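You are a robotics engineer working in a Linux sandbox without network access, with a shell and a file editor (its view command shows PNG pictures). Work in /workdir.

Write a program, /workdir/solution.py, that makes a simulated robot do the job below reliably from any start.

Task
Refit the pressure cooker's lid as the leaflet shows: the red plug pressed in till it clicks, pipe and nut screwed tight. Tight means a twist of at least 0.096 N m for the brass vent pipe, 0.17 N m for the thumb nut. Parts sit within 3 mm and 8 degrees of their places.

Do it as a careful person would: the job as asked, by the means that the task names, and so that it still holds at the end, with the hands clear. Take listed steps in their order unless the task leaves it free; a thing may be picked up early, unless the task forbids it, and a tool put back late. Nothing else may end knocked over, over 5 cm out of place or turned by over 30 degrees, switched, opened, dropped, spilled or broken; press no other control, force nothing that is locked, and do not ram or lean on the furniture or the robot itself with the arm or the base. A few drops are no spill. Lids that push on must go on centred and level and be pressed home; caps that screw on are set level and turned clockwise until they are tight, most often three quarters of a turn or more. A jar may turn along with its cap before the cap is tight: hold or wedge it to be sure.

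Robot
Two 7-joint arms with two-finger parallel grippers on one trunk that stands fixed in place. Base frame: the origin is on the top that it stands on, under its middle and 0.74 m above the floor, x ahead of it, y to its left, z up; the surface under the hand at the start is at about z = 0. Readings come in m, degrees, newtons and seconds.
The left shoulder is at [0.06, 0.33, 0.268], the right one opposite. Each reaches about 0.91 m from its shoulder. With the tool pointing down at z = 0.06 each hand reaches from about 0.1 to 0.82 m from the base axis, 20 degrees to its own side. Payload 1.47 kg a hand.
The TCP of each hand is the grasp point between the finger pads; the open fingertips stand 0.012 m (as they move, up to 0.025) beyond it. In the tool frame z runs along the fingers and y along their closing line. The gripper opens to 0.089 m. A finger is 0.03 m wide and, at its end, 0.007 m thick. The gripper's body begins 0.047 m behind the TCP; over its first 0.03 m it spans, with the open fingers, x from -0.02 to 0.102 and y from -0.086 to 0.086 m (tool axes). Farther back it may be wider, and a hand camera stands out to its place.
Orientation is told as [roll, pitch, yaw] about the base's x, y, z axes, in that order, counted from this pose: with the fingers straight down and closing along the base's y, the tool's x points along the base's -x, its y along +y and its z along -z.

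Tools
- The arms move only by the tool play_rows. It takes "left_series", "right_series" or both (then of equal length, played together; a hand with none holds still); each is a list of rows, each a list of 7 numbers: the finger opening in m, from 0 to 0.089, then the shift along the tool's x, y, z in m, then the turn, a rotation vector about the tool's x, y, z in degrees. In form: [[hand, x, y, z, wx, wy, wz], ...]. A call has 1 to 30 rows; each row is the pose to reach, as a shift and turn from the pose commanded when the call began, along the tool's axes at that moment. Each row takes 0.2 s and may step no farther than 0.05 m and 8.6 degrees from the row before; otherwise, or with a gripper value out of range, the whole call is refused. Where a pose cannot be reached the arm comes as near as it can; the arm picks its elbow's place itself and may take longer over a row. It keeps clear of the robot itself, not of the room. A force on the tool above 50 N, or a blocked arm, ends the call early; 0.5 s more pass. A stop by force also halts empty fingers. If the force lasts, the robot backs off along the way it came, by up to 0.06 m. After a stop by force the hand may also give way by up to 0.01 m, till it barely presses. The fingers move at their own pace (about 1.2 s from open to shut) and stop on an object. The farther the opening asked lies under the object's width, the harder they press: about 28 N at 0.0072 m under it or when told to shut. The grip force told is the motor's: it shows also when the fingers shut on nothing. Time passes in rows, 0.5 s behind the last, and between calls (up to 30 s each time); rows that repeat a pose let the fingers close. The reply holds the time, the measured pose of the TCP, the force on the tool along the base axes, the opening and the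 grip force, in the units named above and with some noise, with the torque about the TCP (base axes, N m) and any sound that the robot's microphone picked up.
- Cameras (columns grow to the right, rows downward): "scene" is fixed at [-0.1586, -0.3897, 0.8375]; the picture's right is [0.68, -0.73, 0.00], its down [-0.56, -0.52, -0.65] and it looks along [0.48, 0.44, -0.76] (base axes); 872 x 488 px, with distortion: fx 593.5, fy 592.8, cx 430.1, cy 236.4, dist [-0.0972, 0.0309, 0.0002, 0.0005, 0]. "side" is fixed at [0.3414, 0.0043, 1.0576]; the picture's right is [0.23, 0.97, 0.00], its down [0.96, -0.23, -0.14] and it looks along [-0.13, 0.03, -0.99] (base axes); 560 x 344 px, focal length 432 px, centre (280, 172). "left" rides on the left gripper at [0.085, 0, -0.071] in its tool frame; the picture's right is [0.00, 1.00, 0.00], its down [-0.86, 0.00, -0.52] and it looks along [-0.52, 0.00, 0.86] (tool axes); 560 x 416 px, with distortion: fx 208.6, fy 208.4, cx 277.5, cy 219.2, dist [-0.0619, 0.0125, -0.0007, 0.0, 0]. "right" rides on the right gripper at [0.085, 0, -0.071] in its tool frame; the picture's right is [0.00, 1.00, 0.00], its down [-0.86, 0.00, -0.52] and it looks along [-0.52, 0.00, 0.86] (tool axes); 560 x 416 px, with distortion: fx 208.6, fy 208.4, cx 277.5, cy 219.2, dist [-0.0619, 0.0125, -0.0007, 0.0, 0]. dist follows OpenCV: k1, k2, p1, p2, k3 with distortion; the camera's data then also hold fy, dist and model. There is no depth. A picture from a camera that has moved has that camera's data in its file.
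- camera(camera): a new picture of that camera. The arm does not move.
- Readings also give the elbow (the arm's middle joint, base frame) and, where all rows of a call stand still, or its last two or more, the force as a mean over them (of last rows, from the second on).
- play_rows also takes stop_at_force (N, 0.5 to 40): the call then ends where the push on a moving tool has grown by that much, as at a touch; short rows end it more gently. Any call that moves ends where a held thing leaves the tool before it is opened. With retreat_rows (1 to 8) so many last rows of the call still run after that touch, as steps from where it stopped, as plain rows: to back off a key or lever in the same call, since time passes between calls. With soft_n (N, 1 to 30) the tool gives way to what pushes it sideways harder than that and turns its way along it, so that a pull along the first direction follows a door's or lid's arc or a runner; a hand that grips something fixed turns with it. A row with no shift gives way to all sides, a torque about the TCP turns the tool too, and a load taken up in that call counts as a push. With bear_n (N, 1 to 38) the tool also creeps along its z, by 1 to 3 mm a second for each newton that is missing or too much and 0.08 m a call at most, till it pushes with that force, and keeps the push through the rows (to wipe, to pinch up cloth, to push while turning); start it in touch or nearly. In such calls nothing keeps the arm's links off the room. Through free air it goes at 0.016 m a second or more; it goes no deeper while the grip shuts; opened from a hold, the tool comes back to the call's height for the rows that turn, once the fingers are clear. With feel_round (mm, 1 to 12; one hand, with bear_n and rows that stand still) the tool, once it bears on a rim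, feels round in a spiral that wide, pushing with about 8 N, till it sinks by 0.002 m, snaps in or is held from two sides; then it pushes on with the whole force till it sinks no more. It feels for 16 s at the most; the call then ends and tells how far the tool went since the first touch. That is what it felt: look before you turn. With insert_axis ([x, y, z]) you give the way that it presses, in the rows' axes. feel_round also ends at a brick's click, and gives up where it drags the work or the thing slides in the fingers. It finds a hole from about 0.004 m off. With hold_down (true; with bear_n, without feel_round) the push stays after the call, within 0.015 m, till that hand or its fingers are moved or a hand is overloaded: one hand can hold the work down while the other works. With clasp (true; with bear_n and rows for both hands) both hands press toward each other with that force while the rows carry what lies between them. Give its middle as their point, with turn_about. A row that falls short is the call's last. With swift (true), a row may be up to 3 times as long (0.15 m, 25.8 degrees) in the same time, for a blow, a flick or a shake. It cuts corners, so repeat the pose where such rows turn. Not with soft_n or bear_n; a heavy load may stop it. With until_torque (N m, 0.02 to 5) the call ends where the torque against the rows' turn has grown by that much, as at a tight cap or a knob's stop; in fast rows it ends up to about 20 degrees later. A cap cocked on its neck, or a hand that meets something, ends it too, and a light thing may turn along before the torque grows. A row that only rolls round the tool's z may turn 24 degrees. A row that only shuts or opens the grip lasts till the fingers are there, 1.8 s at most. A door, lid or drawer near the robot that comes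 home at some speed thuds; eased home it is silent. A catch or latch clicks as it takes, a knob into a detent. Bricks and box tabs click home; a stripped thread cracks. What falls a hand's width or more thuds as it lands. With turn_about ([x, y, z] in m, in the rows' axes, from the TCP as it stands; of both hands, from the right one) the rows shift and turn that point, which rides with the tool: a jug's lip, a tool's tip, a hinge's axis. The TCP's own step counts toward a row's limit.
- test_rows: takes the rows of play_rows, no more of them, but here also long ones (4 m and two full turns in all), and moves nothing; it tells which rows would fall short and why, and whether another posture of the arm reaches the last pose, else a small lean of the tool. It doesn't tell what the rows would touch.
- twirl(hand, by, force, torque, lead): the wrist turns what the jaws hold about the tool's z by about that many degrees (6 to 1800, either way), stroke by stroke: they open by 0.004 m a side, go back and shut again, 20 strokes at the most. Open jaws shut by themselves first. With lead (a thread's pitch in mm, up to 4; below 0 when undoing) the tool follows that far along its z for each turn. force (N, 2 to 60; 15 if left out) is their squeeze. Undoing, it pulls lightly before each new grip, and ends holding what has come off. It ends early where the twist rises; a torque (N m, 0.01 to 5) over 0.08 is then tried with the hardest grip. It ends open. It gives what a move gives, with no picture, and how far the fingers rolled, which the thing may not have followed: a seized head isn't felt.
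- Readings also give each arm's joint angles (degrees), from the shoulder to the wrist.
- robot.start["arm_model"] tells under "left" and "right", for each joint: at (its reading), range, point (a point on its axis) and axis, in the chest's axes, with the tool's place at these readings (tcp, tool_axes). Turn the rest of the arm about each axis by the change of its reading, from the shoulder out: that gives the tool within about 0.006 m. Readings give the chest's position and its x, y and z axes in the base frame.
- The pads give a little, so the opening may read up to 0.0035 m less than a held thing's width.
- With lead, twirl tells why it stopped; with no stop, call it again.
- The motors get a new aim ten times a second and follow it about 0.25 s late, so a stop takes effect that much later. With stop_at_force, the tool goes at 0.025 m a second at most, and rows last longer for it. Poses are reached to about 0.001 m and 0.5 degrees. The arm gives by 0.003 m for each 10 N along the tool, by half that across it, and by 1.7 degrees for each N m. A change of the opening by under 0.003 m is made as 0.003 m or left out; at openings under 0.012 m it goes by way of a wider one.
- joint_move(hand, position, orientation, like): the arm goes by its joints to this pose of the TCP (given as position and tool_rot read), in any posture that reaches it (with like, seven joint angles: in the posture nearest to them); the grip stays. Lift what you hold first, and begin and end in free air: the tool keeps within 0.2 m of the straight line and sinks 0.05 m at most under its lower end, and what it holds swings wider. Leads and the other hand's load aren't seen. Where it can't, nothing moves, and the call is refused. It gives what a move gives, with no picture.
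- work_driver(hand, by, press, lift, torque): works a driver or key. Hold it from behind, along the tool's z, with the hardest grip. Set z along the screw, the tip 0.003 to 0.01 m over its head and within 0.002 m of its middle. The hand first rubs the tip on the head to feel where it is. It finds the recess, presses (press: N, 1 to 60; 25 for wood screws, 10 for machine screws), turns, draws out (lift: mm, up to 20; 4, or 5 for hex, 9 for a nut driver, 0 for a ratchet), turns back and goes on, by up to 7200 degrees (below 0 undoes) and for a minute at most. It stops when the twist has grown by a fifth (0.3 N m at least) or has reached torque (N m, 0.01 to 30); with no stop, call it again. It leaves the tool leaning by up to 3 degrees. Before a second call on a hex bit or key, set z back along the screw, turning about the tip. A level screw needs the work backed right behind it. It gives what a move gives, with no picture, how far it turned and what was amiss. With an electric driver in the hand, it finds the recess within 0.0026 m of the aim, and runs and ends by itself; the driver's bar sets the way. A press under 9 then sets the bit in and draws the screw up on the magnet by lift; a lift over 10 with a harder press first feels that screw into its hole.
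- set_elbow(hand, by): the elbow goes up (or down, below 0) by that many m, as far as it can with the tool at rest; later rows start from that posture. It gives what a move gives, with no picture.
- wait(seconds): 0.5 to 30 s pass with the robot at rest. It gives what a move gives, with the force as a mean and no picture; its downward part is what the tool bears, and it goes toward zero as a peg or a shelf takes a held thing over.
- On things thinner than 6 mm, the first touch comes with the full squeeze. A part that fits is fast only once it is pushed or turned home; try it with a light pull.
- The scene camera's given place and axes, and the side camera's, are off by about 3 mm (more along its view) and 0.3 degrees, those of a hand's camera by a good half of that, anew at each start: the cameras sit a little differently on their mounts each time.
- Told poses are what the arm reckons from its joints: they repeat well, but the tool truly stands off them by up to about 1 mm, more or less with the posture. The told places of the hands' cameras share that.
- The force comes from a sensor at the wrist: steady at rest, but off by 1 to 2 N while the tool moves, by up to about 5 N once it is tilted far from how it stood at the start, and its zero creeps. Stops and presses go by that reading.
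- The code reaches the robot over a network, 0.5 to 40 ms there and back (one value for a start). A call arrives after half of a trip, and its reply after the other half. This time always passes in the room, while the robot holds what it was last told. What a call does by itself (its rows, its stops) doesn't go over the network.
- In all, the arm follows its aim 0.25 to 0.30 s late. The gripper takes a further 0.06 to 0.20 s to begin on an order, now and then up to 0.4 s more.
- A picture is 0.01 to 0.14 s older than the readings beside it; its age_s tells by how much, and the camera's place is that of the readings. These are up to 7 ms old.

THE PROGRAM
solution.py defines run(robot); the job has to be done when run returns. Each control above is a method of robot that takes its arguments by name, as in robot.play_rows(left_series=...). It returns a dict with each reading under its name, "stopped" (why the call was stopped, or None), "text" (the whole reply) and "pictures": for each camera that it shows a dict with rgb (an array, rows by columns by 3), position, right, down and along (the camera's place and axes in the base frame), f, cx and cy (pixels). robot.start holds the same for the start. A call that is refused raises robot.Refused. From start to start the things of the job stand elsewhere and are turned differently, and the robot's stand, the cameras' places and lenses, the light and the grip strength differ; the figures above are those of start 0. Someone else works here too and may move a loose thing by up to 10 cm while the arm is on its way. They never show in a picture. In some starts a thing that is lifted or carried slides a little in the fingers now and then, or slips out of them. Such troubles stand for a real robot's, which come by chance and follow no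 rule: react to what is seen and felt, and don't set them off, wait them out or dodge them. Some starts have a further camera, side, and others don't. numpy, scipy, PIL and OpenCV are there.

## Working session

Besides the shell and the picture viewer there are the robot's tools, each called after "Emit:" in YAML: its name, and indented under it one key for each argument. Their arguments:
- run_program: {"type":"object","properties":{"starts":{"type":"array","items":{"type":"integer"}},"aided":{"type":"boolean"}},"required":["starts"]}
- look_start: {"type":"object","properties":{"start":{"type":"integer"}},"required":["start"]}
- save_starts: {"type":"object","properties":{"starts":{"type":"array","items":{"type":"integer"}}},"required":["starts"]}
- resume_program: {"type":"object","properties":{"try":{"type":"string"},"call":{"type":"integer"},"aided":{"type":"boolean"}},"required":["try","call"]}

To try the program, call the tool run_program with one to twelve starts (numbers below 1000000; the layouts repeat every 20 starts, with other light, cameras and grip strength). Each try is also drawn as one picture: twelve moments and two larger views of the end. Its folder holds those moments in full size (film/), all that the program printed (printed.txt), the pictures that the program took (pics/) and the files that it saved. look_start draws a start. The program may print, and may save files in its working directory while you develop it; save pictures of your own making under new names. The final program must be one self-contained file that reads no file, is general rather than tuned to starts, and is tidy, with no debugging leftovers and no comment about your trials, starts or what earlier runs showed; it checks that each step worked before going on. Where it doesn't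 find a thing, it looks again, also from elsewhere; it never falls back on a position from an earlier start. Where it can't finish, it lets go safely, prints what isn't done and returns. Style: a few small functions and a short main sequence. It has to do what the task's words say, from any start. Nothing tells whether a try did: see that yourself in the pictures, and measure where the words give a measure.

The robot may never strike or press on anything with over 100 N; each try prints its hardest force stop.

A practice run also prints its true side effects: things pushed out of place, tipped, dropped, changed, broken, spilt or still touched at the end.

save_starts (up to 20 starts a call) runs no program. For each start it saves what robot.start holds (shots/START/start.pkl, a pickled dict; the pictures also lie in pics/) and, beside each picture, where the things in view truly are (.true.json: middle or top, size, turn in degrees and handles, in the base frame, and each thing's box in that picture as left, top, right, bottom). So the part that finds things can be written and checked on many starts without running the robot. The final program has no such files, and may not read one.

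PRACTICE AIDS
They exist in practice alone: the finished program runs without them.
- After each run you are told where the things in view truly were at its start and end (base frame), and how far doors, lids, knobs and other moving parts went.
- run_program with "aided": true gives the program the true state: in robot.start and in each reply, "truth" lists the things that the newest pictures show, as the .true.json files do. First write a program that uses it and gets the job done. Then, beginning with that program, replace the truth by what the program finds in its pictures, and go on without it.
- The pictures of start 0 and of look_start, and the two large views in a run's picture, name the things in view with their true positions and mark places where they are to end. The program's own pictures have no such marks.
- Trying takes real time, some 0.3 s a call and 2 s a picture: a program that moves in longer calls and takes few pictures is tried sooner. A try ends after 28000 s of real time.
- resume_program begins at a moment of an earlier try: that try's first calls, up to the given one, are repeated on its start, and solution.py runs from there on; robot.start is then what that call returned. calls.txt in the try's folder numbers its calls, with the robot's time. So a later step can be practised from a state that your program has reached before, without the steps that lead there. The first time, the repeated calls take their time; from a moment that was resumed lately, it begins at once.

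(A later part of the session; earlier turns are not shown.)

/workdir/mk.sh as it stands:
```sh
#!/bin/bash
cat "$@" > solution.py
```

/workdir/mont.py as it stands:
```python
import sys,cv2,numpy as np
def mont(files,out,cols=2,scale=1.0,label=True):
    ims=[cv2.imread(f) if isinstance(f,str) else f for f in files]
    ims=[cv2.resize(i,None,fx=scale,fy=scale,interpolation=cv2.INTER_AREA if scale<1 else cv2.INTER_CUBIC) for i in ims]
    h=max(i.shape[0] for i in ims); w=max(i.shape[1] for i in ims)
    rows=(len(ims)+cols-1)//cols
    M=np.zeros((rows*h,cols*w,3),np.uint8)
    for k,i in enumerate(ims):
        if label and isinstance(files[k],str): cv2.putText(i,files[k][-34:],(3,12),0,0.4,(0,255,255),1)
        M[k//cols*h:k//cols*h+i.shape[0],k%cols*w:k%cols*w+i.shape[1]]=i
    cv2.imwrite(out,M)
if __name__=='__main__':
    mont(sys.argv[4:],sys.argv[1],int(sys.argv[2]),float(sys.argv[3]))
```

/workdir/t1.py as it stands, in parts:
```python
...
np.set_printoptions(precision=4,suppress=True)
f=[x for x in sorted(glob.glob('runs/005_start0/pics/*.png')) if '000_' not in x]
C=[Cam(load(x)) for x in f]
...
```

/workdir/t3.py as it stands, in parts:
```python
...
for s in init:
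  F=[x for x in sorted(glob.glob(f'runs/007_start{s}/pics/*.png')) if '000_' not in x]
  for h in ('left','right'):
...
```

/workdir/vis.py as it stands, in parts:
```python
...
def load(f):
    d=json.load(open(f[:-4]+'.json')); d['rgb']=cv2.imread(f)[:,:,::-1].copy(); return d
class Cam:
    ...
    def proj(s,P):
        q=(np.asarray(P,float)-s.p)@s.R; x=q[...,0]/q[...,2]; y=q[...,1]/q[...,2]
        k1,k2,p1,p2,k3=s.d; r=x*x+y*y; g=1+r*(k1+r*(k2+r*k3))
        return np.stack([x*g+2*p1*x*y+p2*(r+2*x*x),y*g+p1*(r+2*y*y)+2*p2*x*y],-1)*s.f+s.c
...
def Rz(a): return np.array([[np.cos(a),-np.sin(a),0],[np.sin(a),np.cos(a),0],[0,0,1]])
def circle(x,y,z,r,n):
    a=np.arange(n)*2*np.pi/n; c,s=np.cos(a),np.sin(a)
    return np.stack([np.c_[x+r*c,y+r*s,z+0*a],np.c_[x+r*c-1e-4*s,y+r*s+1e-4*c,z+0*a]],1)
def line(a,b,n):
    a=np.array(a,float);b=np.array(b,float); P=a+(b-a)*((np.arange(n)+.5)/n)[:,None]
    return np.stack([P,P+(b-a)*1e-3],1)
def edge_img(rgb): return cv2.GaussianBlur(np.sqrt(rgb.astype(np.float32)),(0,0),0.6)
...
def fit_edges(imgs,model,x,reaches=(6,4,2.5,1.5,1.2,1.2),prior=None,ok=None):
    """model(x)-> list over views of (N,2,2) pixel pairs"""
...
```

View /workdir/v/a.png

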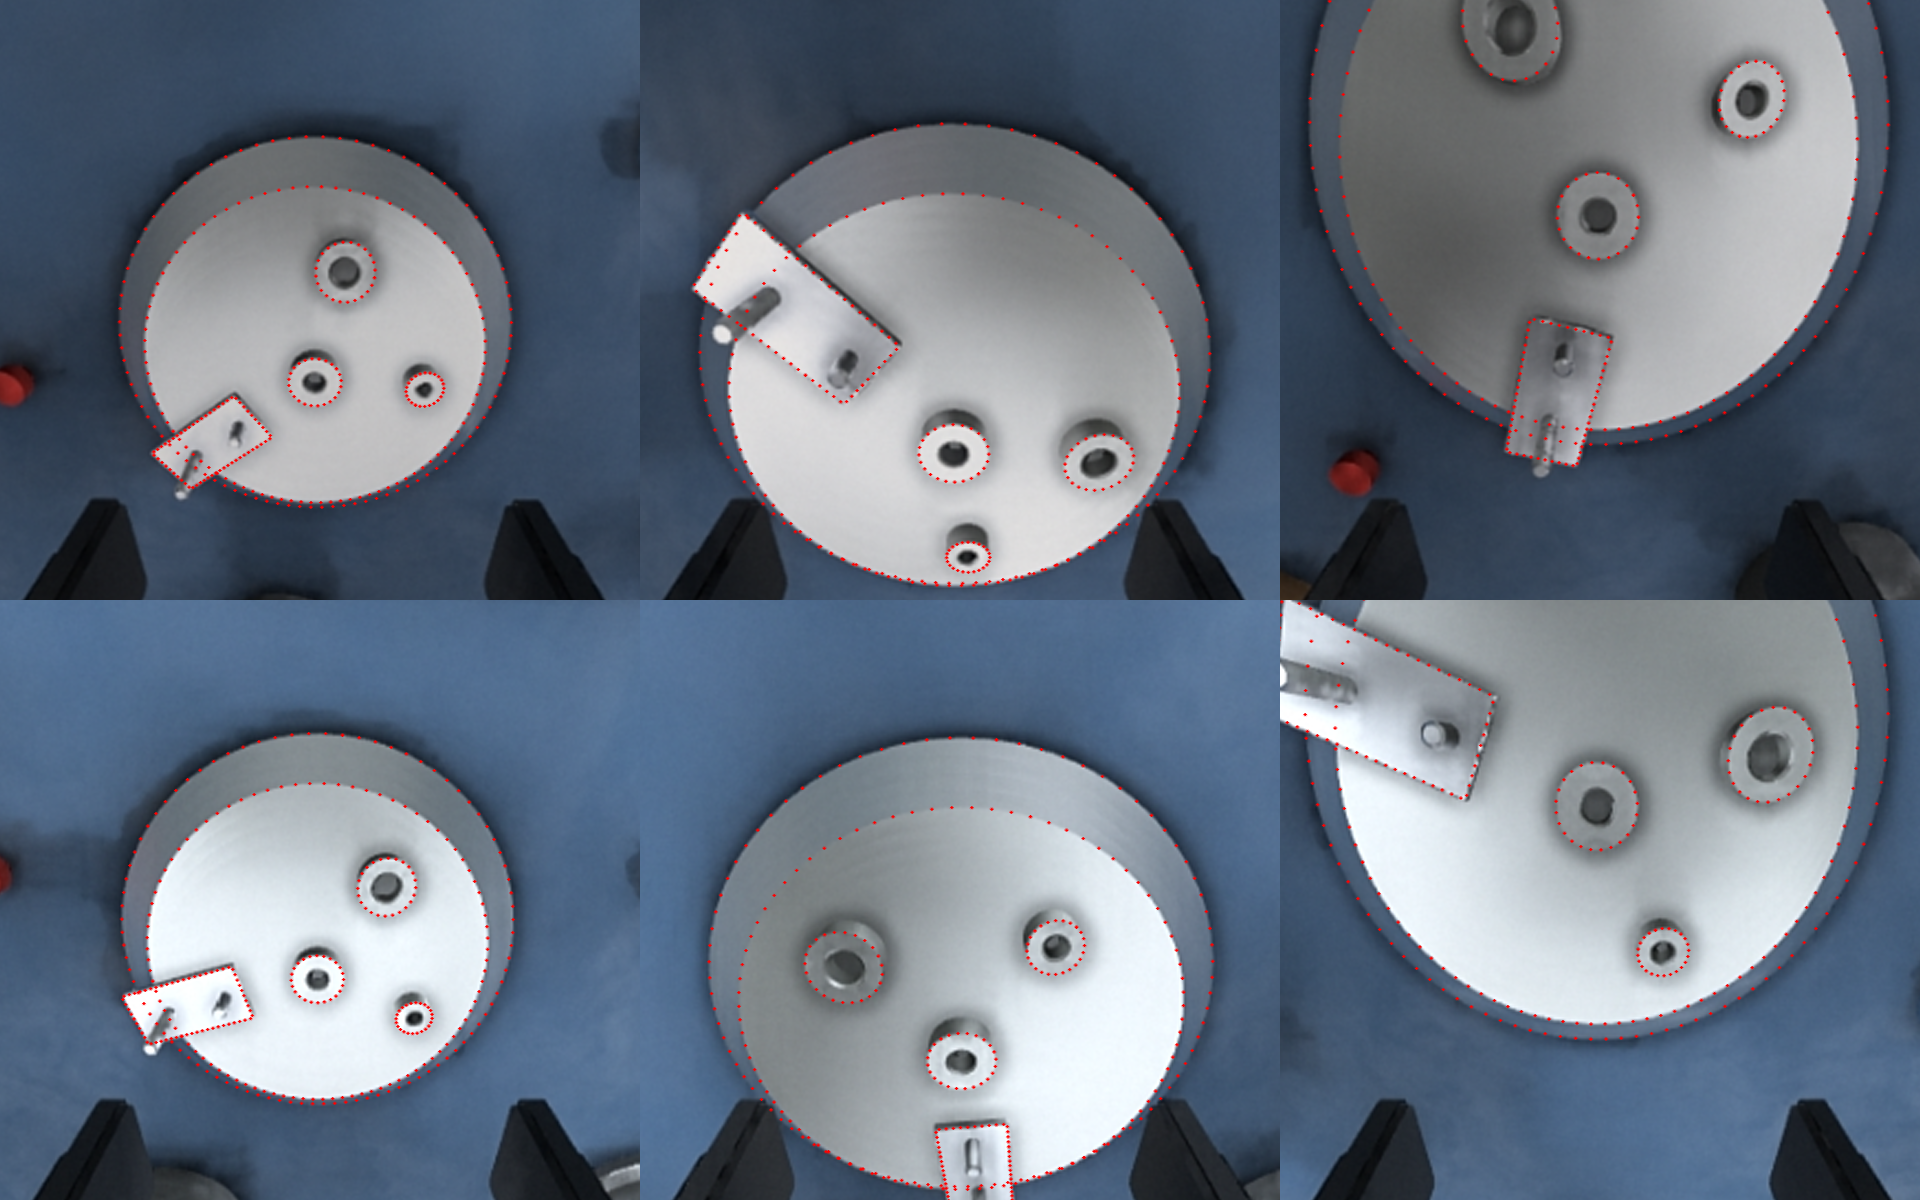

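```bash
cd /workdir
cat > t4.py <<'E'
from vis import *
from mont import mont
import pickle
np.set_printoptions(precision=2,suppress=True,linewidth=170)
def lid():
    x0,x1,hw,pz=.0345,.088,.0135,.03
    return np.concatenate([circle(0,0,.012,.09,90),circle(0,0,.0265,.074,90),circle(0,0,.036,.011,24),circle(-.036,-.03,.036,.011,24),circle(-.036,.03,.036,.008,24),
      line((x0,-hw,pz),(x1,-hw,pz),20),line((x0,hw,pz),(x1,hw,pz),20),line((x0,-hw,pz),(x0,hw,pz),10),line((x1,-hw,pz),(x1,hw,pz),10)])
E0=lid()
init={0:(.2227,-.0683,116),5:(.3388,.0805,83),9:(.285,.0555,-90),16:(.2663,-.0175,-101)}
cal={}
for s in init:
  F=[x for x in sorted(glob.glob(f'runs/007_start{s}/pics/*.png')) if '000_' not in x]
  for h in ('left','right'):
   for sel in ([0,1,2,3,4,5],[1,2,3],[1,2],[2,3]):
    pics=[load(f) for f in F if h in f]; pics=[pics[k] for k in sel]; imgs=[edge_img(p['rgb']) for p in pics]
    def model(x):
        E=E0@Rz(x[2]).T+[x[0],x[1],0]
        return [Cam(p,x[3:9]).proj(E) for p in pics]
    x=np.r_[init[s][:2],np.radians(init[s][2]),np.zeros(6)]
    x,_,_=fit_edges(imgs,model,x,(8,5,3,2,1.5,1.2),prior=lambda x:x[6:9]*100)
    c0=Cam(pics[0]); c1=Cam(pics[0],x[3:]); q=np.array([0,.04,.115]); 
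    tool=np.array([[0,1,0],[-.8557,0,-.5174],[-.5174,0,.8557]]).T
    print(s,h,len(sel),x[:2]*1e3,np.degrees(x[2]).round(2),x[3:6]*1e3,np.degrees(x[6:9]),'at grasp',tool@(x[3:6]+np.cross(x[6:],q))*1e3)
    cal.setdefault((s,h),x)
pickle.dump(cal,open('cal.pkl','wb'))
f=[x for x in sorted(glob.glob('runs/005_start0/pics/*.png')) if '000_' not in x]
def side(file,c,W=0.024,H=0.038,S=11000):
    cam=Cam(load(file),cal[0,'left' if 'left' in file else 'right'][3:]); c=np.array([*c,0]); d=c-cam.p; d[2]=0; d/=np.linalg.norm(d); u=np.cross(d,[0,0,1])
    a,z=np.meshgrid(np.arange(-W,W,1/S),np.arange(H,-0.008,-1/S))
    uv=cam.proj(c+a[...,None]*u+z[...,None]*[0,0,1]).astype(np.float32)
    im=cv2.remap(cam.rgb[:,:,::-1],uv[...,0],uv[...,1],cv2.INTER_CUBIC); im=cv2.convertScaleAbs(im,alpha=1.5)
    for k in range(0,40,5):
        for j in range(-20,21,5): cv2.circle(im,(int((j*1e-3+W)*S),int((H-k*1e-3)*S)),2 if k and j else 3,(0,255,0),-1)
    return im
mont([side(f[8],(.236,.083)),side(f[9],(.385,.144)),side(f[10],(.385,.229)),side(f[0],(.287,-.224))],'v/a.png',4)
E
python3 t4.py
```

```text
0 left 6 [221.2  -67.97] 116.13 [1.11 0.69 0.5 ] [ 0.16  0.1  -0.22] at grasp [-0.64  1.47  0.32]
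0 left 3 [221.22 -67.93] 115.88 [1.32 0.19 0.5 ] [-0.    0.02  0.01] at grasp [-0.42  1.36  0.33]
0 left 2 [221.08 -67.9 ] 115.88 [1.29 0.13 0.52] [-0.04  0.06  0.03] at grasp [-0.43  1.38  0.31]
0 left 2 [221.33 -67.84] 115.88 [1.32 0.22 0.46] [0.04 0.02 0.01] at grasp [-0.37  1.36  0.35]
0 right 6 [221.26 -65.94] 116.17 [-0.57 -0.35  0.33] [-0.22  0.16 -0.03] at grasp [-0.17 -0.23  0.11]
0 right 3 [221.25 -65.97] 116.1 [-0.26 -0.25  0.23] [-0.2   0.08 -0.01] at grasp [-0.17 -0.1   0.01]
0 right 2 [221.08 -66.03] 116.04 [-0.3  -0.01  0.29] [-0.17  0.05  0.03] at grasp [-0.37 -0.22 -0.02]
0 right 2 [221.4  -66.07] 116.0 [-0.35 -0.2   0.18] [-0.14  0.08  0.04] at grasp [-0.12 -0.21  0.03]
5 left 6 [339.47  82.42] 82.85 [-1.42  0.9   0.05] [-0.14  0.04 -0.28] at grasp [-0.99 -1.13 -0.65]
5 left 3 [339.41  82.43] 82.54 [-0.72  1.08  0.11] [-0.11 -0.15 -0.04] at grasp [-1.13 -1.   -0.65]
5 left 2 [339.44  82.39] 82.51 [-0.59  1.14  0.19] [-0.07 -0.19 -0.06] at grasp [-1.18 -0.92 -0.55]
5 left 2 [339.36  82.43] 82.59 [-1.05  1.21  0.11] [-0.09 -0.08 -0.04] at grasp [-1.21 -1.18 -0.68]
5 right 6 [339.36  81.19] 82.58 [ 0.87  1.94 -2.69] [-0.27 -0.14 -0.09] at grasp [-0.62  0.65 -3.74]
5 right 3 [339.36  81.23] 82.47 [ 0.26  1.92 -2.72] [-0.26  0.    0.01] at grasp [-0.59  0.26 -3.75]
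5 right 2 [339.23  81.16] 82.35 [-0.26  2.11 -2.75] [-0.25  0.11  0.05] at grasp [-0.72 -0.07 -3.86]
5 right 2 [339.52  81.19] 82.54 [ 0.42  1.82 -2.71] [-0.25 -0.05 -0.03] at grasp [-0.49  0.35 -3.67]
9 left 6 [285.98  54.65] -89.65 [-1.34 -0.73 -0.34] [-0.11  0.18 -0.26] at grasp [ 0.65 -0.79 -0.1 ]
9 left 3 [285.91  54.68] -89.84 [-1.19 -1.02 -0.21] [-0.22  0.1  -0.01] at grasp [ 0.69 -0.97 -0.  ]
9 left 2 [285.94  54.99] -89.99 [-1.32 -0.82 -0.04] [-0.2   0.07  0.04] at grasp [ 0.44 -1.2   0.06]
9 left 2 [286.06  54.48] -89.99 [-1.22 -1.23 -0.22] [-0.27  0.17  0.06] at grasp [ 0.8  -0.92  0.01]
9 right 6 [286.45  52.67] -89.96 [ 1.05 -0.59  2.57] [-0.22  0.11 -0.07] at grasp [-1.12  1.31  2.15]
9 right 3 [286.45  52.7 ] -90.05 [ 0.78 -0.64  2.58] [-0.22  0.17  0.07] at grasp [-1.08  1.07  2.18]
9 right 2 [286.37  52.76] -90.03 [ 0.79 -0.55  2.5 ] [-0.2   0.14  0.06] at grasp [-1.1   1.03  2.1 ]
9 right 2 [286.47  52.56] -90.09 [ 0.91 -0.64  2.68] [-0.19  0.16  0.06] at grasp [-1.09  1.2   2.31]
16 left 6 [267.77 -19.61] -101.18 [-0.1  -0.07  2.47] [ 0.04  0.01 -0.07] at grasp [-1.16 -0.02  2.22]
16 left 3 [267.77 -19.57] -101.22 [-0.1  -0.12  2.8 ] [0.02 0.   0.01] at grasp [-1.33 -0.1   2.48]
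16 left 2 [267.82 -19.52] -101.28 [-0.32 -0.2   2.84] [-0.    0.04  0.02] at grasp [-1.31 -0.25  2.53]
16 left 2 [267.77 -19.61] -101.2 [ 0.01 -0.03  2.86] [ 0.04 -0.01 -0.01] at grasp [-1.4  -0.01  2.52]
16 right 6 [265.87 -20.37] -101.26 [-0.37  1.36  1.29] [0.05 0.03 0.05] at grasp [-1.77 -0.35  0.48]
16 right 3 [265.96 -20.33] -101.29 [-0.7   1.09  1.38] [-0.03  0.13 -0.  ] at grasp [-1.69 -0.44  0.56]
16 right 2 [266.18 -20.54] -101.25 [-0.2   1.37  1.34] [0.02 0.07 0.03] at grasp [-1.84 -0.08  0.47]
16 right 2 [265.97 -20.02] -101.3 [-0.96  0.98  1.49] [-0.1   0.12  0.05] at grasp [-1.74 -0.75  0.61]
```

View /workdir/v/a.png

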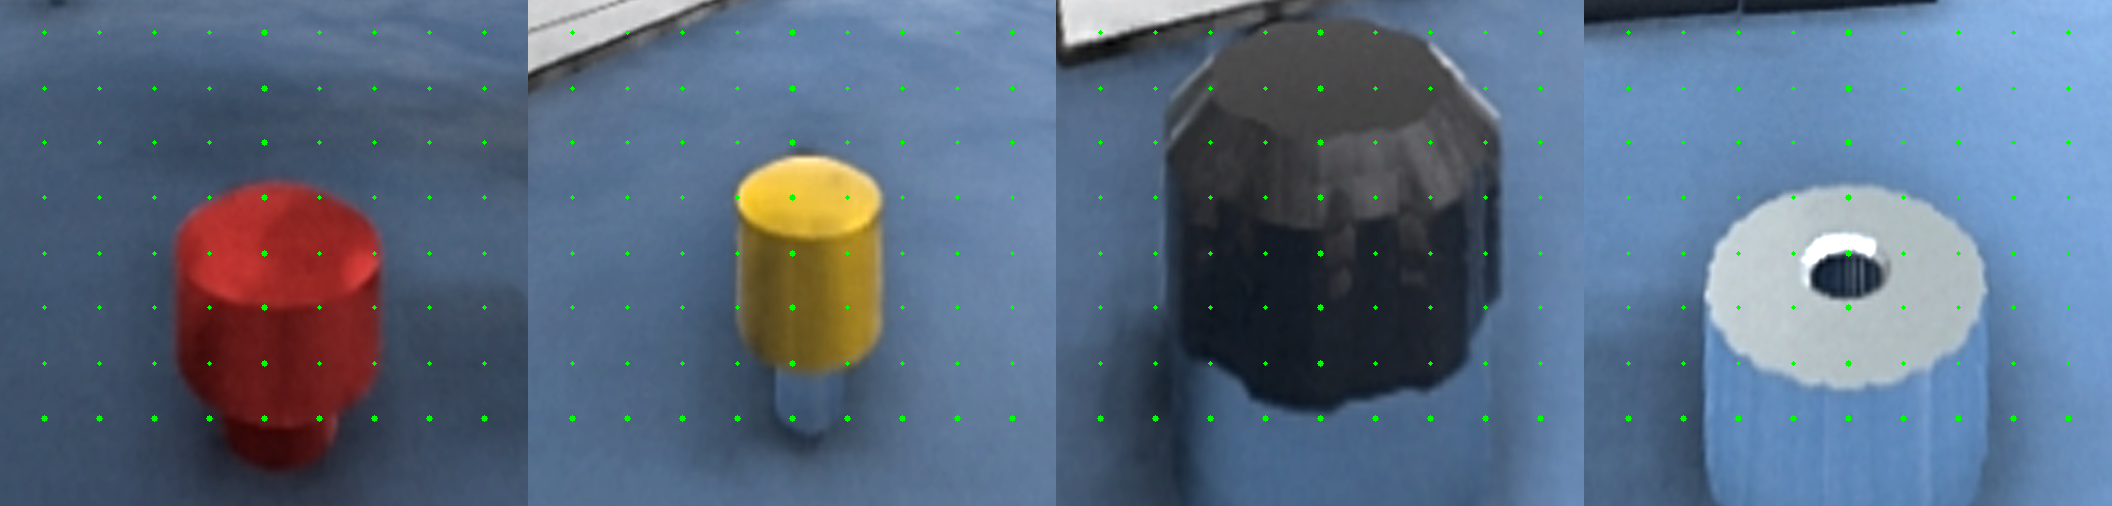

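```bash
cd /workdir; cat > truth.py <<'E'
import json,glob,pickle,numpy as np
SHORT={'small cooker lid':'lid','yellow pressure pin':'pin','valve weight':'weight','black lid handle':'handle','red safety plug':'plug','brass vent pipe':'pipe','thumb nut':'nut','leaflet':'leaflet','valve board':'board'}
def truth(s):
    T={}
    for f in glob.glob(f'/workdir/shots/{s%20}/pics/*.true.json'):
        for t in json.load(open(f))['things']: T[SHORT[t['name']]]=t
    return T
def start(s): return pickle.load(open(f'/workdir/shots/{s}/start.pkl','rb'))
E
cat > t5.py <<'E'
from vis import *
from truth import *
from mont import mont
np.set_printoptions(precision=2,suppress=True,linewidth=170)
D={}; tabs=[]
for s in range(20):
    st=start(s); T=truth(s)
    for h in ('left','right'):
        c=Cam(st['pictures'][h]); L=np.log(cv2.GaussianBlur(c.rgb.astype(np.float32),(0,0),0.8)+4)
        tab=np.median(L[20:200,100:460].reshape(-1,3),0); tabs.append(np.exp(tab)-4)
        for n,t in T.items():
            if n=='leaflet': continue
            P=np.array(t['centre']); P[2]=t['foot_top_z'][1]
            if n=='lid': P=P+Rz(np.radians(t['yaw']))@[0,.05,-.034]
            if n=='board': P=P+[0.015,0.025,0]
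            if n=='nut': P=P+[0,.008,0]
            u=c.proj(P)
            if 5<u[0]<555 and 5<u[1]<245:
                d=L[int(round(u[1])),int(round(u[0]))]-tab; D.setdefault(n,[]).append([d[0]-d[2],d[0]-d[1],d[1]])
print('table',np.percentile(tabs,[0,10,50,90,100],axis=0))
for n,d in D.items(): print(n,len(d),'R-B',np.percentile(np.array(d)[:,0],[0,10,50,90,100]),'R-G',np.percentile(np.array(d)[:,1],[0,10,50,90,100]),'G',np.percentile(np.array(d)[:,2],[0,10,50,90,100]))
mont([f'shots/{s}/pics/000_side.png' for s in range(20)],'v/a.png',4,0.85)
E
python3 t5.py
```

```text
table [[ 55.49  67.66  80.87]
 [ 59.18  73.78  95.54]
 [ 71.94  92.23 114.05]
 [ 89.06 111.95 138.79]
 [105.82 125.52 152.06]]
pin 25 R-B [0.57 1.37 1.64 1.89 1.96] R-G [0.24 0.39 0.42 0.44 0.47] G [-0.12  0.22  0.46  0.51  0.53]
weight 23 R-B [0.35 0.4  0.44 0.47 0.49] R-G [0.2  0.21 0.24 0.26 0.28] G [-1.47 -1.2  -0.97 -0.72 -0.41]
handle 26 R-B [0.35 0.41 0.43 0.45 0.47] R-G [0.17 0.22 0.23 0.24 0.27] G [-1.14 -0.91 -0.31 -0.01  0.1 ]
plug 27 R-B [1.08 1.41 1.72 1.91 2.04] R-G [0.96 1.25 1.42 1.57 1.67] G [-1.14 -0.86 -0.72 -0.6  -0.55]
pipe 18 R-B [0.62 1.03 1.4  1.59 1.73] R-G [0.28 0.39 0.44 0.48 0.5 ] G [-0.59 -0.34 -0.18  0.28  0.41]
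board 26 R-B [1.01 1.03 1.09 1.17 1.22] R-G [0.48 0.49 0.51 0.55 0.57] G [-0.21 -0.11 -0.03  0.05  0.1 ]
nut 31 R-B [0.13 0.31 0.42 0.47 0.56] R-G [0.08 0.16 0.21 0.24 0.26] G [-0.37  0.04  0.49  0.89  1.01]
lid 34 R-B [0.39 0.43 0.45 0.49 0.5 ] R-G [0.19 0.21 0.23 0.25 0.27] G [0.1  0.21 0.54 0.89 1.04]
```

View /workdir/v/a.png

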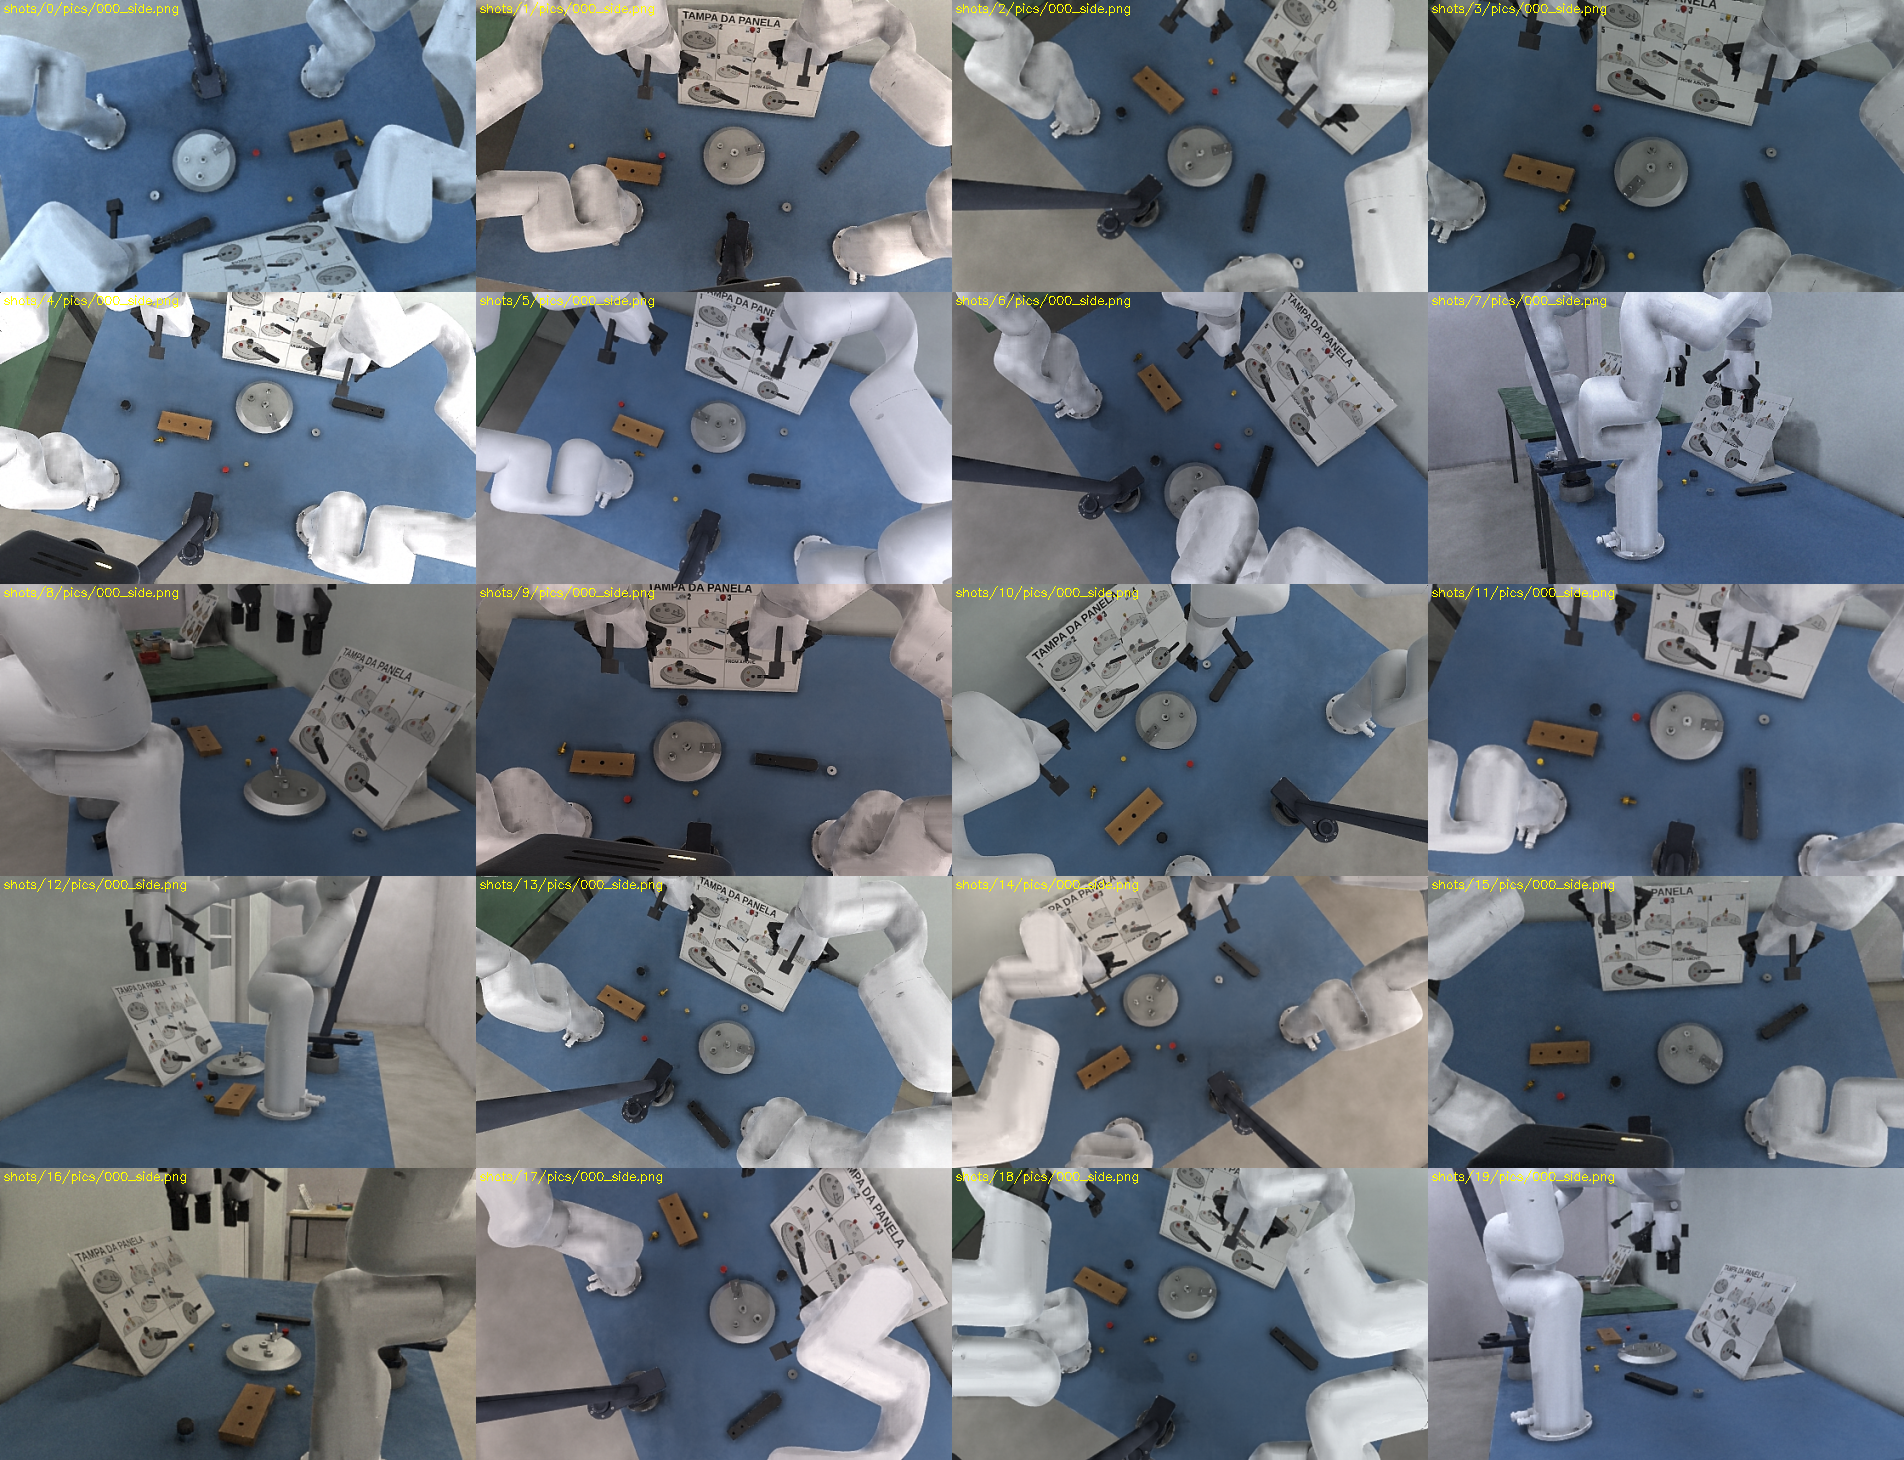

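```bash
cd /workdir
cat > t6.py <<'E'
from vis import *
from mont import mont
import pickle
np.set_printoptions(precision=2,suppress=True,linewidth=170)
cal=pickle.load(open('cal.pkl','rb'))
def cyl(c,axis,r,z0,z1,eye,top=True,bottom=True,sides=True):
    e=eye-c; h=e@axis; s=e-h*axis; d=np.linalg.norm(s); s/=d; u=np.cross(axis,s)
    if h<(z0+z1)/2: z0,z1=z1,z0
    lim=np.arccos(min(r/d,.99))
    pt=lambda a,z:c+r*(np.cos(a)[:,None]*s+np.sin(a)[:,None]*u)+np.outer(z+0*a,axis)
    o=[]
    if top: a=np.arange(32)*np.pi/16; o.append(np.stack([pt(a,z1),pt(a+.01,z1)],1))
    if bottom: a=np.linspace(-lim,lim,12); o.append(np.stack([pt(a,z0),pt(a+.01,z0)],1))
    if sides: z=np.tile(np.linspace(z0,z1,7)[1:-1],2); a=np.repeat([-lim,lim],5); o.append(np.stack([pt(a,z),pt(a,z+1e-4)],1))
    return np.concatenate(o)
Z=np.array([0,0,1.])
out=[]
def do(name,files,x0,fn):
    pics=[load('runs/'+f+'.png') for f in files]; cams=[Cam(p,cal[0,'left' if 'left' in f else 'right'][3:]) for p,f in zip(pics,files)]
    model=lambda x:[c.proj(fn(x,c.p)) for c in cams]
    x,T,r=fit_edges([edge_img(p['rgb']) for p in pics],model,np.array(x0)*1e-3,(8,5,3,2,1.5,1.2))
    print(name,x*1e3,[np.median(abs(a)).round(2) for a in r])
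    for c,U in list(zip(cams,model(x)))[:2]:
        u=U[:,0]; m=(u.max(0)+u.min(0))/2; W=np.ptp(u,axis=0).max()*.75; S=190/W
        M=np.array([[S,0,190-m[0]*S],[0,S,190-m[1]*S]]); im=cv2.warpAffine(c.rgb[:,:,::-1],M,(380,380),flags=cv2.INTER_CUBIC); im=cv2.convertScaleAbs(im,alpha=1.4)
        for v in u@M[:,:2].T+M[:,2]: cv2.circle(im,tuple((v*16).astype(int)),16,(0,255,0),-1,cv2.LINE_AA,4)
        out.append(im)
a='004_start0/pics/';b='005_start0/pics/'
C=lambda x:np.array([x[0],x[1],0])
do('plug',[b+'045_left',a+'018_left',a+'013_left',a+'037_left'],[236,82,9,8,18,5,0],lambda x,e:np.r_[cyl(C(x),Z,x[2],x[3],x[4],e),cyl(C(x),Z,x[5],x[6],x[3],e,top=False,sides=False)])
do('pin',[b+'050_left',a+'023_left',a+'027_left',b+'055_left'],[384,143,6.5,9,21,3,0],lambda x,e:np.r_[cyl(C(x),Z,x[2],x[3],x[4],e),cyl(C(x),Z,x[5],x[6],x[3],e,top=False)])
do('weight',[b+'055_left',a+'027_left',a+'023_left',b+'059_left'],[385,228,14.5,13,27,10,32],lambda x,e:np.r_[cyl(C(x),Z,x[2],x[3],x[4],e),cyl(C(x),Z,x[5],0,x[6],e,bottom=False,sides=False)])
do('nut',[b+'004_right',b+'009_right'],[287,-223,12.3,14,4],lambda x,e:np.r_[cyl(C(x),Z,x[2],0,x[3],e),cyl(C(x),Z,x[4],0,x[3],e,bottom=False,sides=False)])
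def pipe(x,e):
    ax=np.array([np.cos(x[2]*100),np.sin(x[2]*100),0]); c=np.array([x[0],x[1],x[3]])
    return np.r_[cyl(c,ax,.0095,-x[4],x[4],e),cyl(c,ax,x[5],x[4],x[6],e,bottom=False)]
do('pipe',[a+'032_left',a+'037_left'],[275,383.5,np.radians(-157)*10,9.5,5,3,23],pipe)
mont(out,'v/a.png',5)
# handle ortho
c=Cam(load('runs/'+b+'019_right.png'),cal[0,'right'][3:]); S=9000
u,v=np.meshgrid(np.arange(-.1,.1,1/S),np.arange(-.03,.03,1/S)); P=np.stack([u,-v,0*u+.016],-1)@Rz(np.radians(101)).T+[.407,-.167,0]
uv=c.proj(P).astype(np.float32); im=cv2.convertScaleAbs(cv2.remap(c.rgb[:,:,::-1],uv[...,0],uv[...,1],cv2.INTER_CUBIC),alpha=1.8)
for i in range(-90,91,10):
    for j in range(-20,21,10): cv2.circle(im,(int((i*1e-3+.1)*S),int((j*1e-3+.03)*S)),2 if i and j else 3,(0,255,0),-1)
cv2.imwrite('v/b.png',im)
E
python3 t6.py
```

```text
plug [234.58  81.59   9.08   8.09  17.18   5.06   1.25] [np.float64(0.29), np.float64(0.16), np.float64(0.27), np.float64(0.18)]
pin [383.78 143.06   6.59   9.32  20.27   2.97   1.14] [np.float64(0.18), np.float64(0.34), np.float64(0.52), np.float64(0.29)]
weight [384.4  228.56  14.44  15.04  27.59  10.79  31.82] [np.float64(0.47), np.float64(0.47), np.float64(0.55), np.float64(0.31)]
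nut [ 286.55 -223.73   12.47   13.45    3.05] [np.float64(0.35), np.float64(0.36)]
pipe [275.   383.46 -26.95   8.87   5.37   2.9   21.71] [np.float64(0.25), np.float64(0.54)]
```

View /workdir/v/a.png

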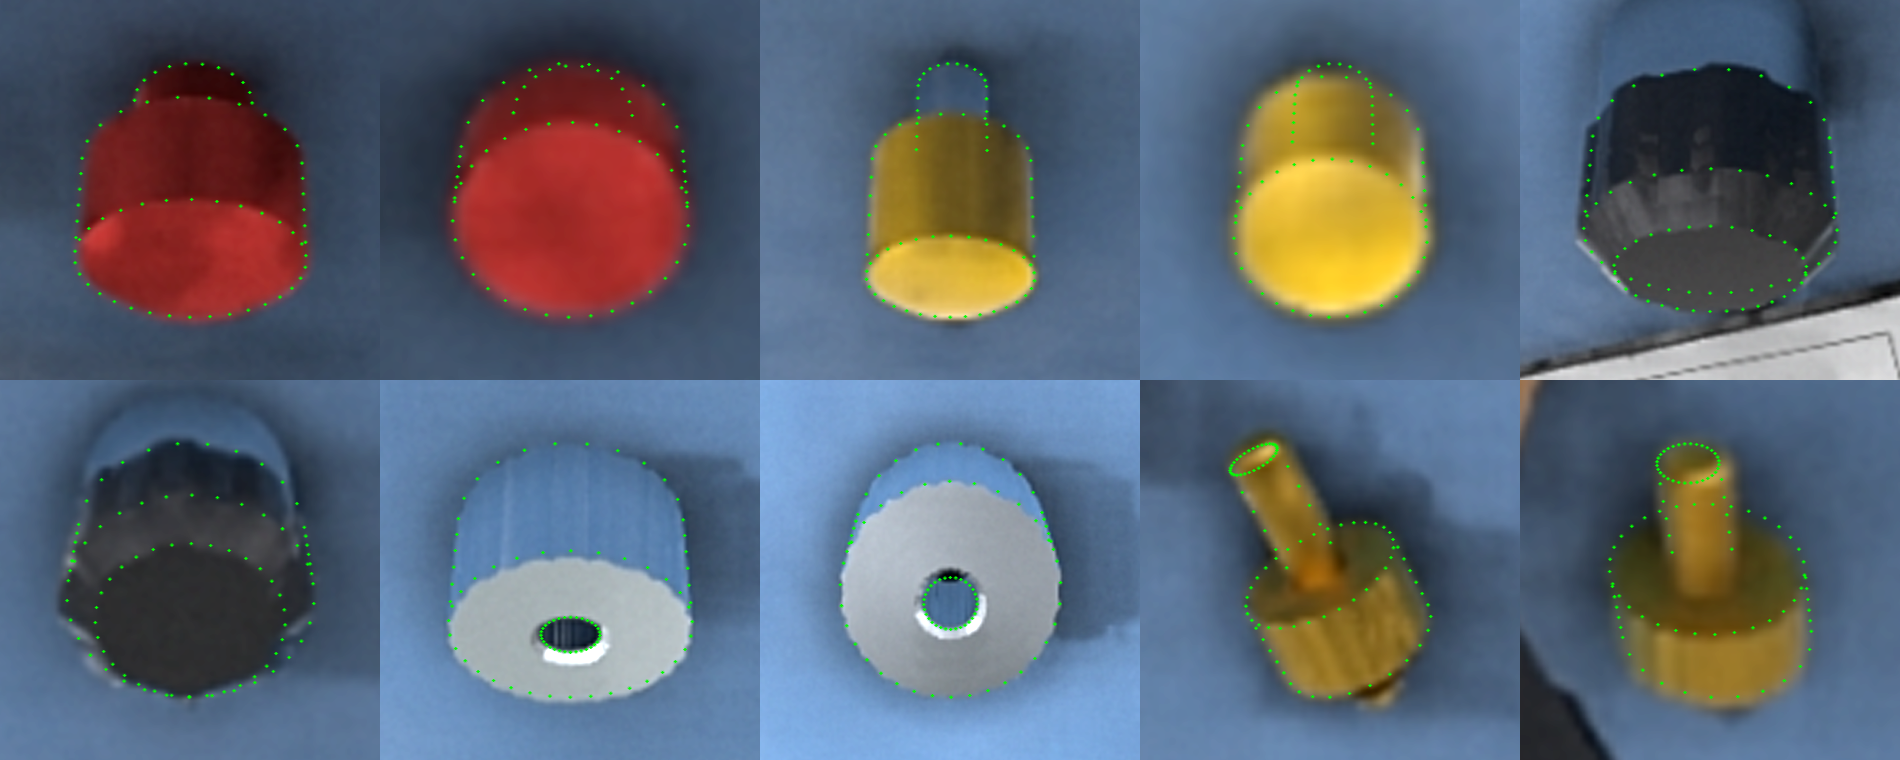

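View /workdir/v/b.png

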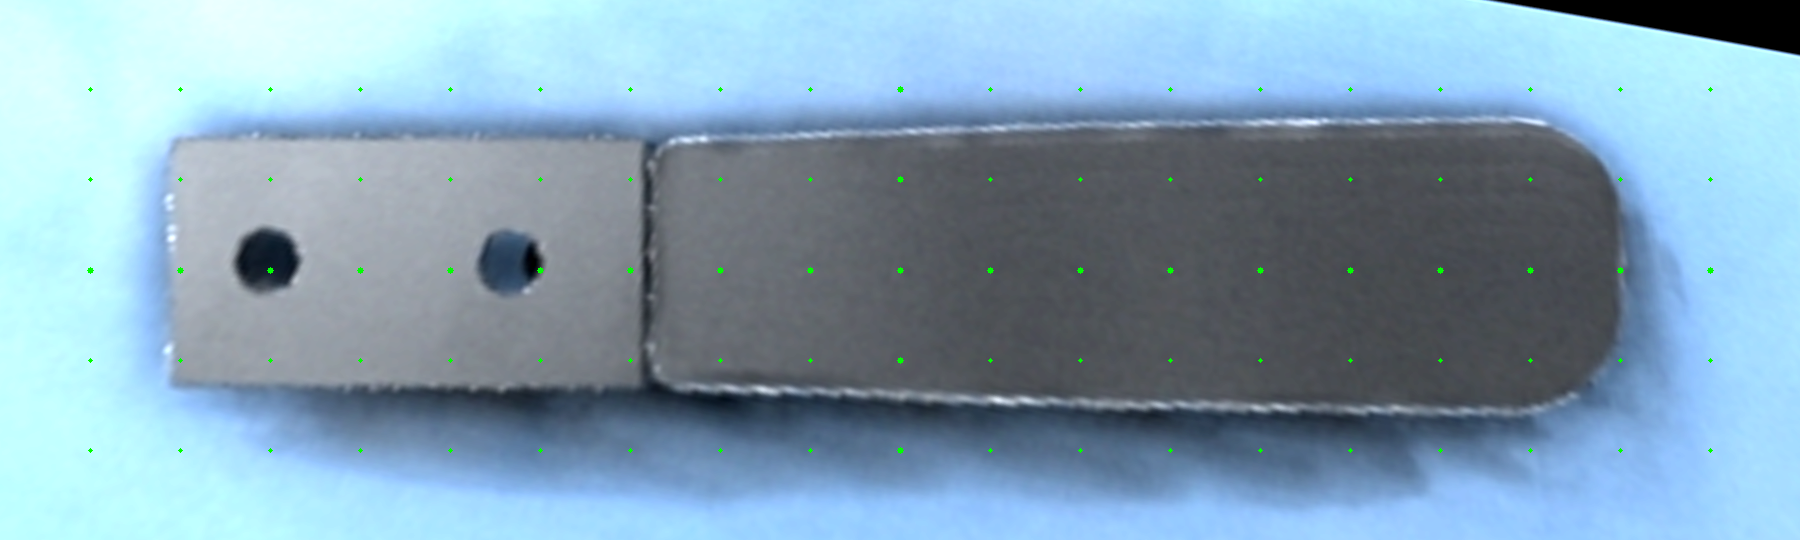

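```bash
cd /workdir
cat > b2.py <<'E'
import numpy as np, cv2, pickle, time
from scipy.spatial.transform import Rotation as Rot
np.set_printoptions(suppress=True,precision=4,linewidth=160)
R0=np.diag([-1.,1.,-1.])
def rpy2R(r): return Rot.from_euler('xyz',r,degrees=True).as_matrix()@R0
def PR(pose): return rpy2R([0,pose[4],pose[3]])
def dirv(a): return np.array([np.cos(np.radians(a)),np.sin(np.radians(a)),0])
class Arm:
    def __init__(s,robot,name,yaw=0):
        s.robot=robot; s.name=name; s.pose=np.array([0,0,0,yaw,0.]); s.read(robot.start); s.gap=min(0.089,s.width)
    def read(s,r):
        s.r=r; n=s.name
        s.p=np.array(r[n+'_position'],float); rpy=r[n+'_tool_rot']; s.R=rpy2R(rpy); s.width=r[n+'_finger_gap']
        s.pose=np.r_[s.p,s.pose[3]+(rpy[2]-s.pose[3]+180)%360-180,rpy[1]]
        s.F=np.array(r[n+'_wrist_force']); s.M=np.array(r[n+'_moment']); s.q=np.array(r[n+'_joint angles'])
        return r
    def show(s,tag=''):
        r=s.r; n=s.name
        extra={k:v for k,v in r.items() if v and not (k.startswith(('left_','right_','chest')) or 'joints allow' in k or k in('text','truth','pictures','time'))}
        print(tag,'t',r['time'],(s.p*1e3).round(1),r[n+'_tool_rot'],'F',s.F,'M',s.M,'gap',s.width,r[n+'_gripper_force'],extra)
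    def play(s,rows,**kw):
        r=s.read(s.robot.play_rows(**{s.name+'_series':[[float(x) for x in r] for r in rows]},**kw)); s.gap=rows[-1][0]; return r
    def go(s,pose,gap=None,step=0.04,hold=0,**kw):
        pose=np.array(pose,float); gap=s.gap if gap is None else gap
        while True:
            d=pose-s.pose; n=int(max(1,np.ceil(np.linalg.norm(d[:3])/step),np.ceil(np.hypot(d[3],d[4])/8)))
            P=[s.pose+d*k/n for k in range(1,min(n,20)+1)]
            rows=[[gap,*(s.R.T@(p[:3]-s.p)),*Rot.from_matrix(s.R.T@PR(p)).as_rotvec(degrees=True)] for p in P]
            s.pose[3]=P[-1][3]
            r=s.play(rows+[rows[-1]]*hold,**kw)
            if n<=20 or r['stopped']: return r
    def fine(s,pose,n=3,**kw):
        for k in range(n):
            s.go(pose,hold=1,**kw)
            if np.linalg.norm(s.p-pose[:3])<.0002: break
    def grip(s,gap): return s.play([[gap,0,0,0,0,0,0]])
    def up(s,z): return s.go(np.r_[s.pose[:2],z,s.pose[3:]])
    def cam(s): return s.robot.camera(camera=s.name)
def tr(r,*names):
    for t in r.get('truth',[]):
        if any(n in t['name'] for n in names): print('   truth',{k:v for k,v in t.items() if k not in('size','box')})
E
cat > e5.py <<'E'
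def run(robot):
    L=Arm(robot,'left'); Rr=Arm(robot,'right')
    Rr.go([0.3,-0.42,0.28,-30,0])
    lid=lambda x,y:np.array([.2212,-.06797,0])+x*dirv(116.13)+y*dirv(206.13)
    for name,xy,zg,w,tgt,yaw in (('plug',(.2346,.0816),.0345,.018,lid(-.036,-.03),90),('pin',(.3838,.1431),.0365,.013,lid(-.036,.03),45)):
        L.go([*xy,.12,yaw,0],gap=.04); L.show('above')
        for k in range(3): L.go([*xy,zg,yaw,0],hold=1); L.show('at')
        L.cam()
        L.grip(w-.004); L.show('grip'); tr(L.cam(),name)
        L.up(.12); L.show('up'); tr(L.cam(),name)
        L.go([*tgt[:2],.12,yaw,0]); L.fine(np.array([*tgt[:2],zg+.036+.003,yaw,0])); L.show('hover'); tr(L.cam(),name)
        for dz in (.001,-.001,-.003,-.005,-.007,-.009,-.011,-.013,-.015,-.017):
            L.play([[L.gap,0,0,.002,0,0,0]]*3); L.show('push %g'%dz)
            if L.F[2]>(30 if name=='plug' else 5): break
        tr(L.cam(),name)
        L.grip(w+.01); L.show('open'); L.up(.1); tr(L.cam(),name)
E
./mk.sh b2.py e5.py
```

```text
(no output)
```

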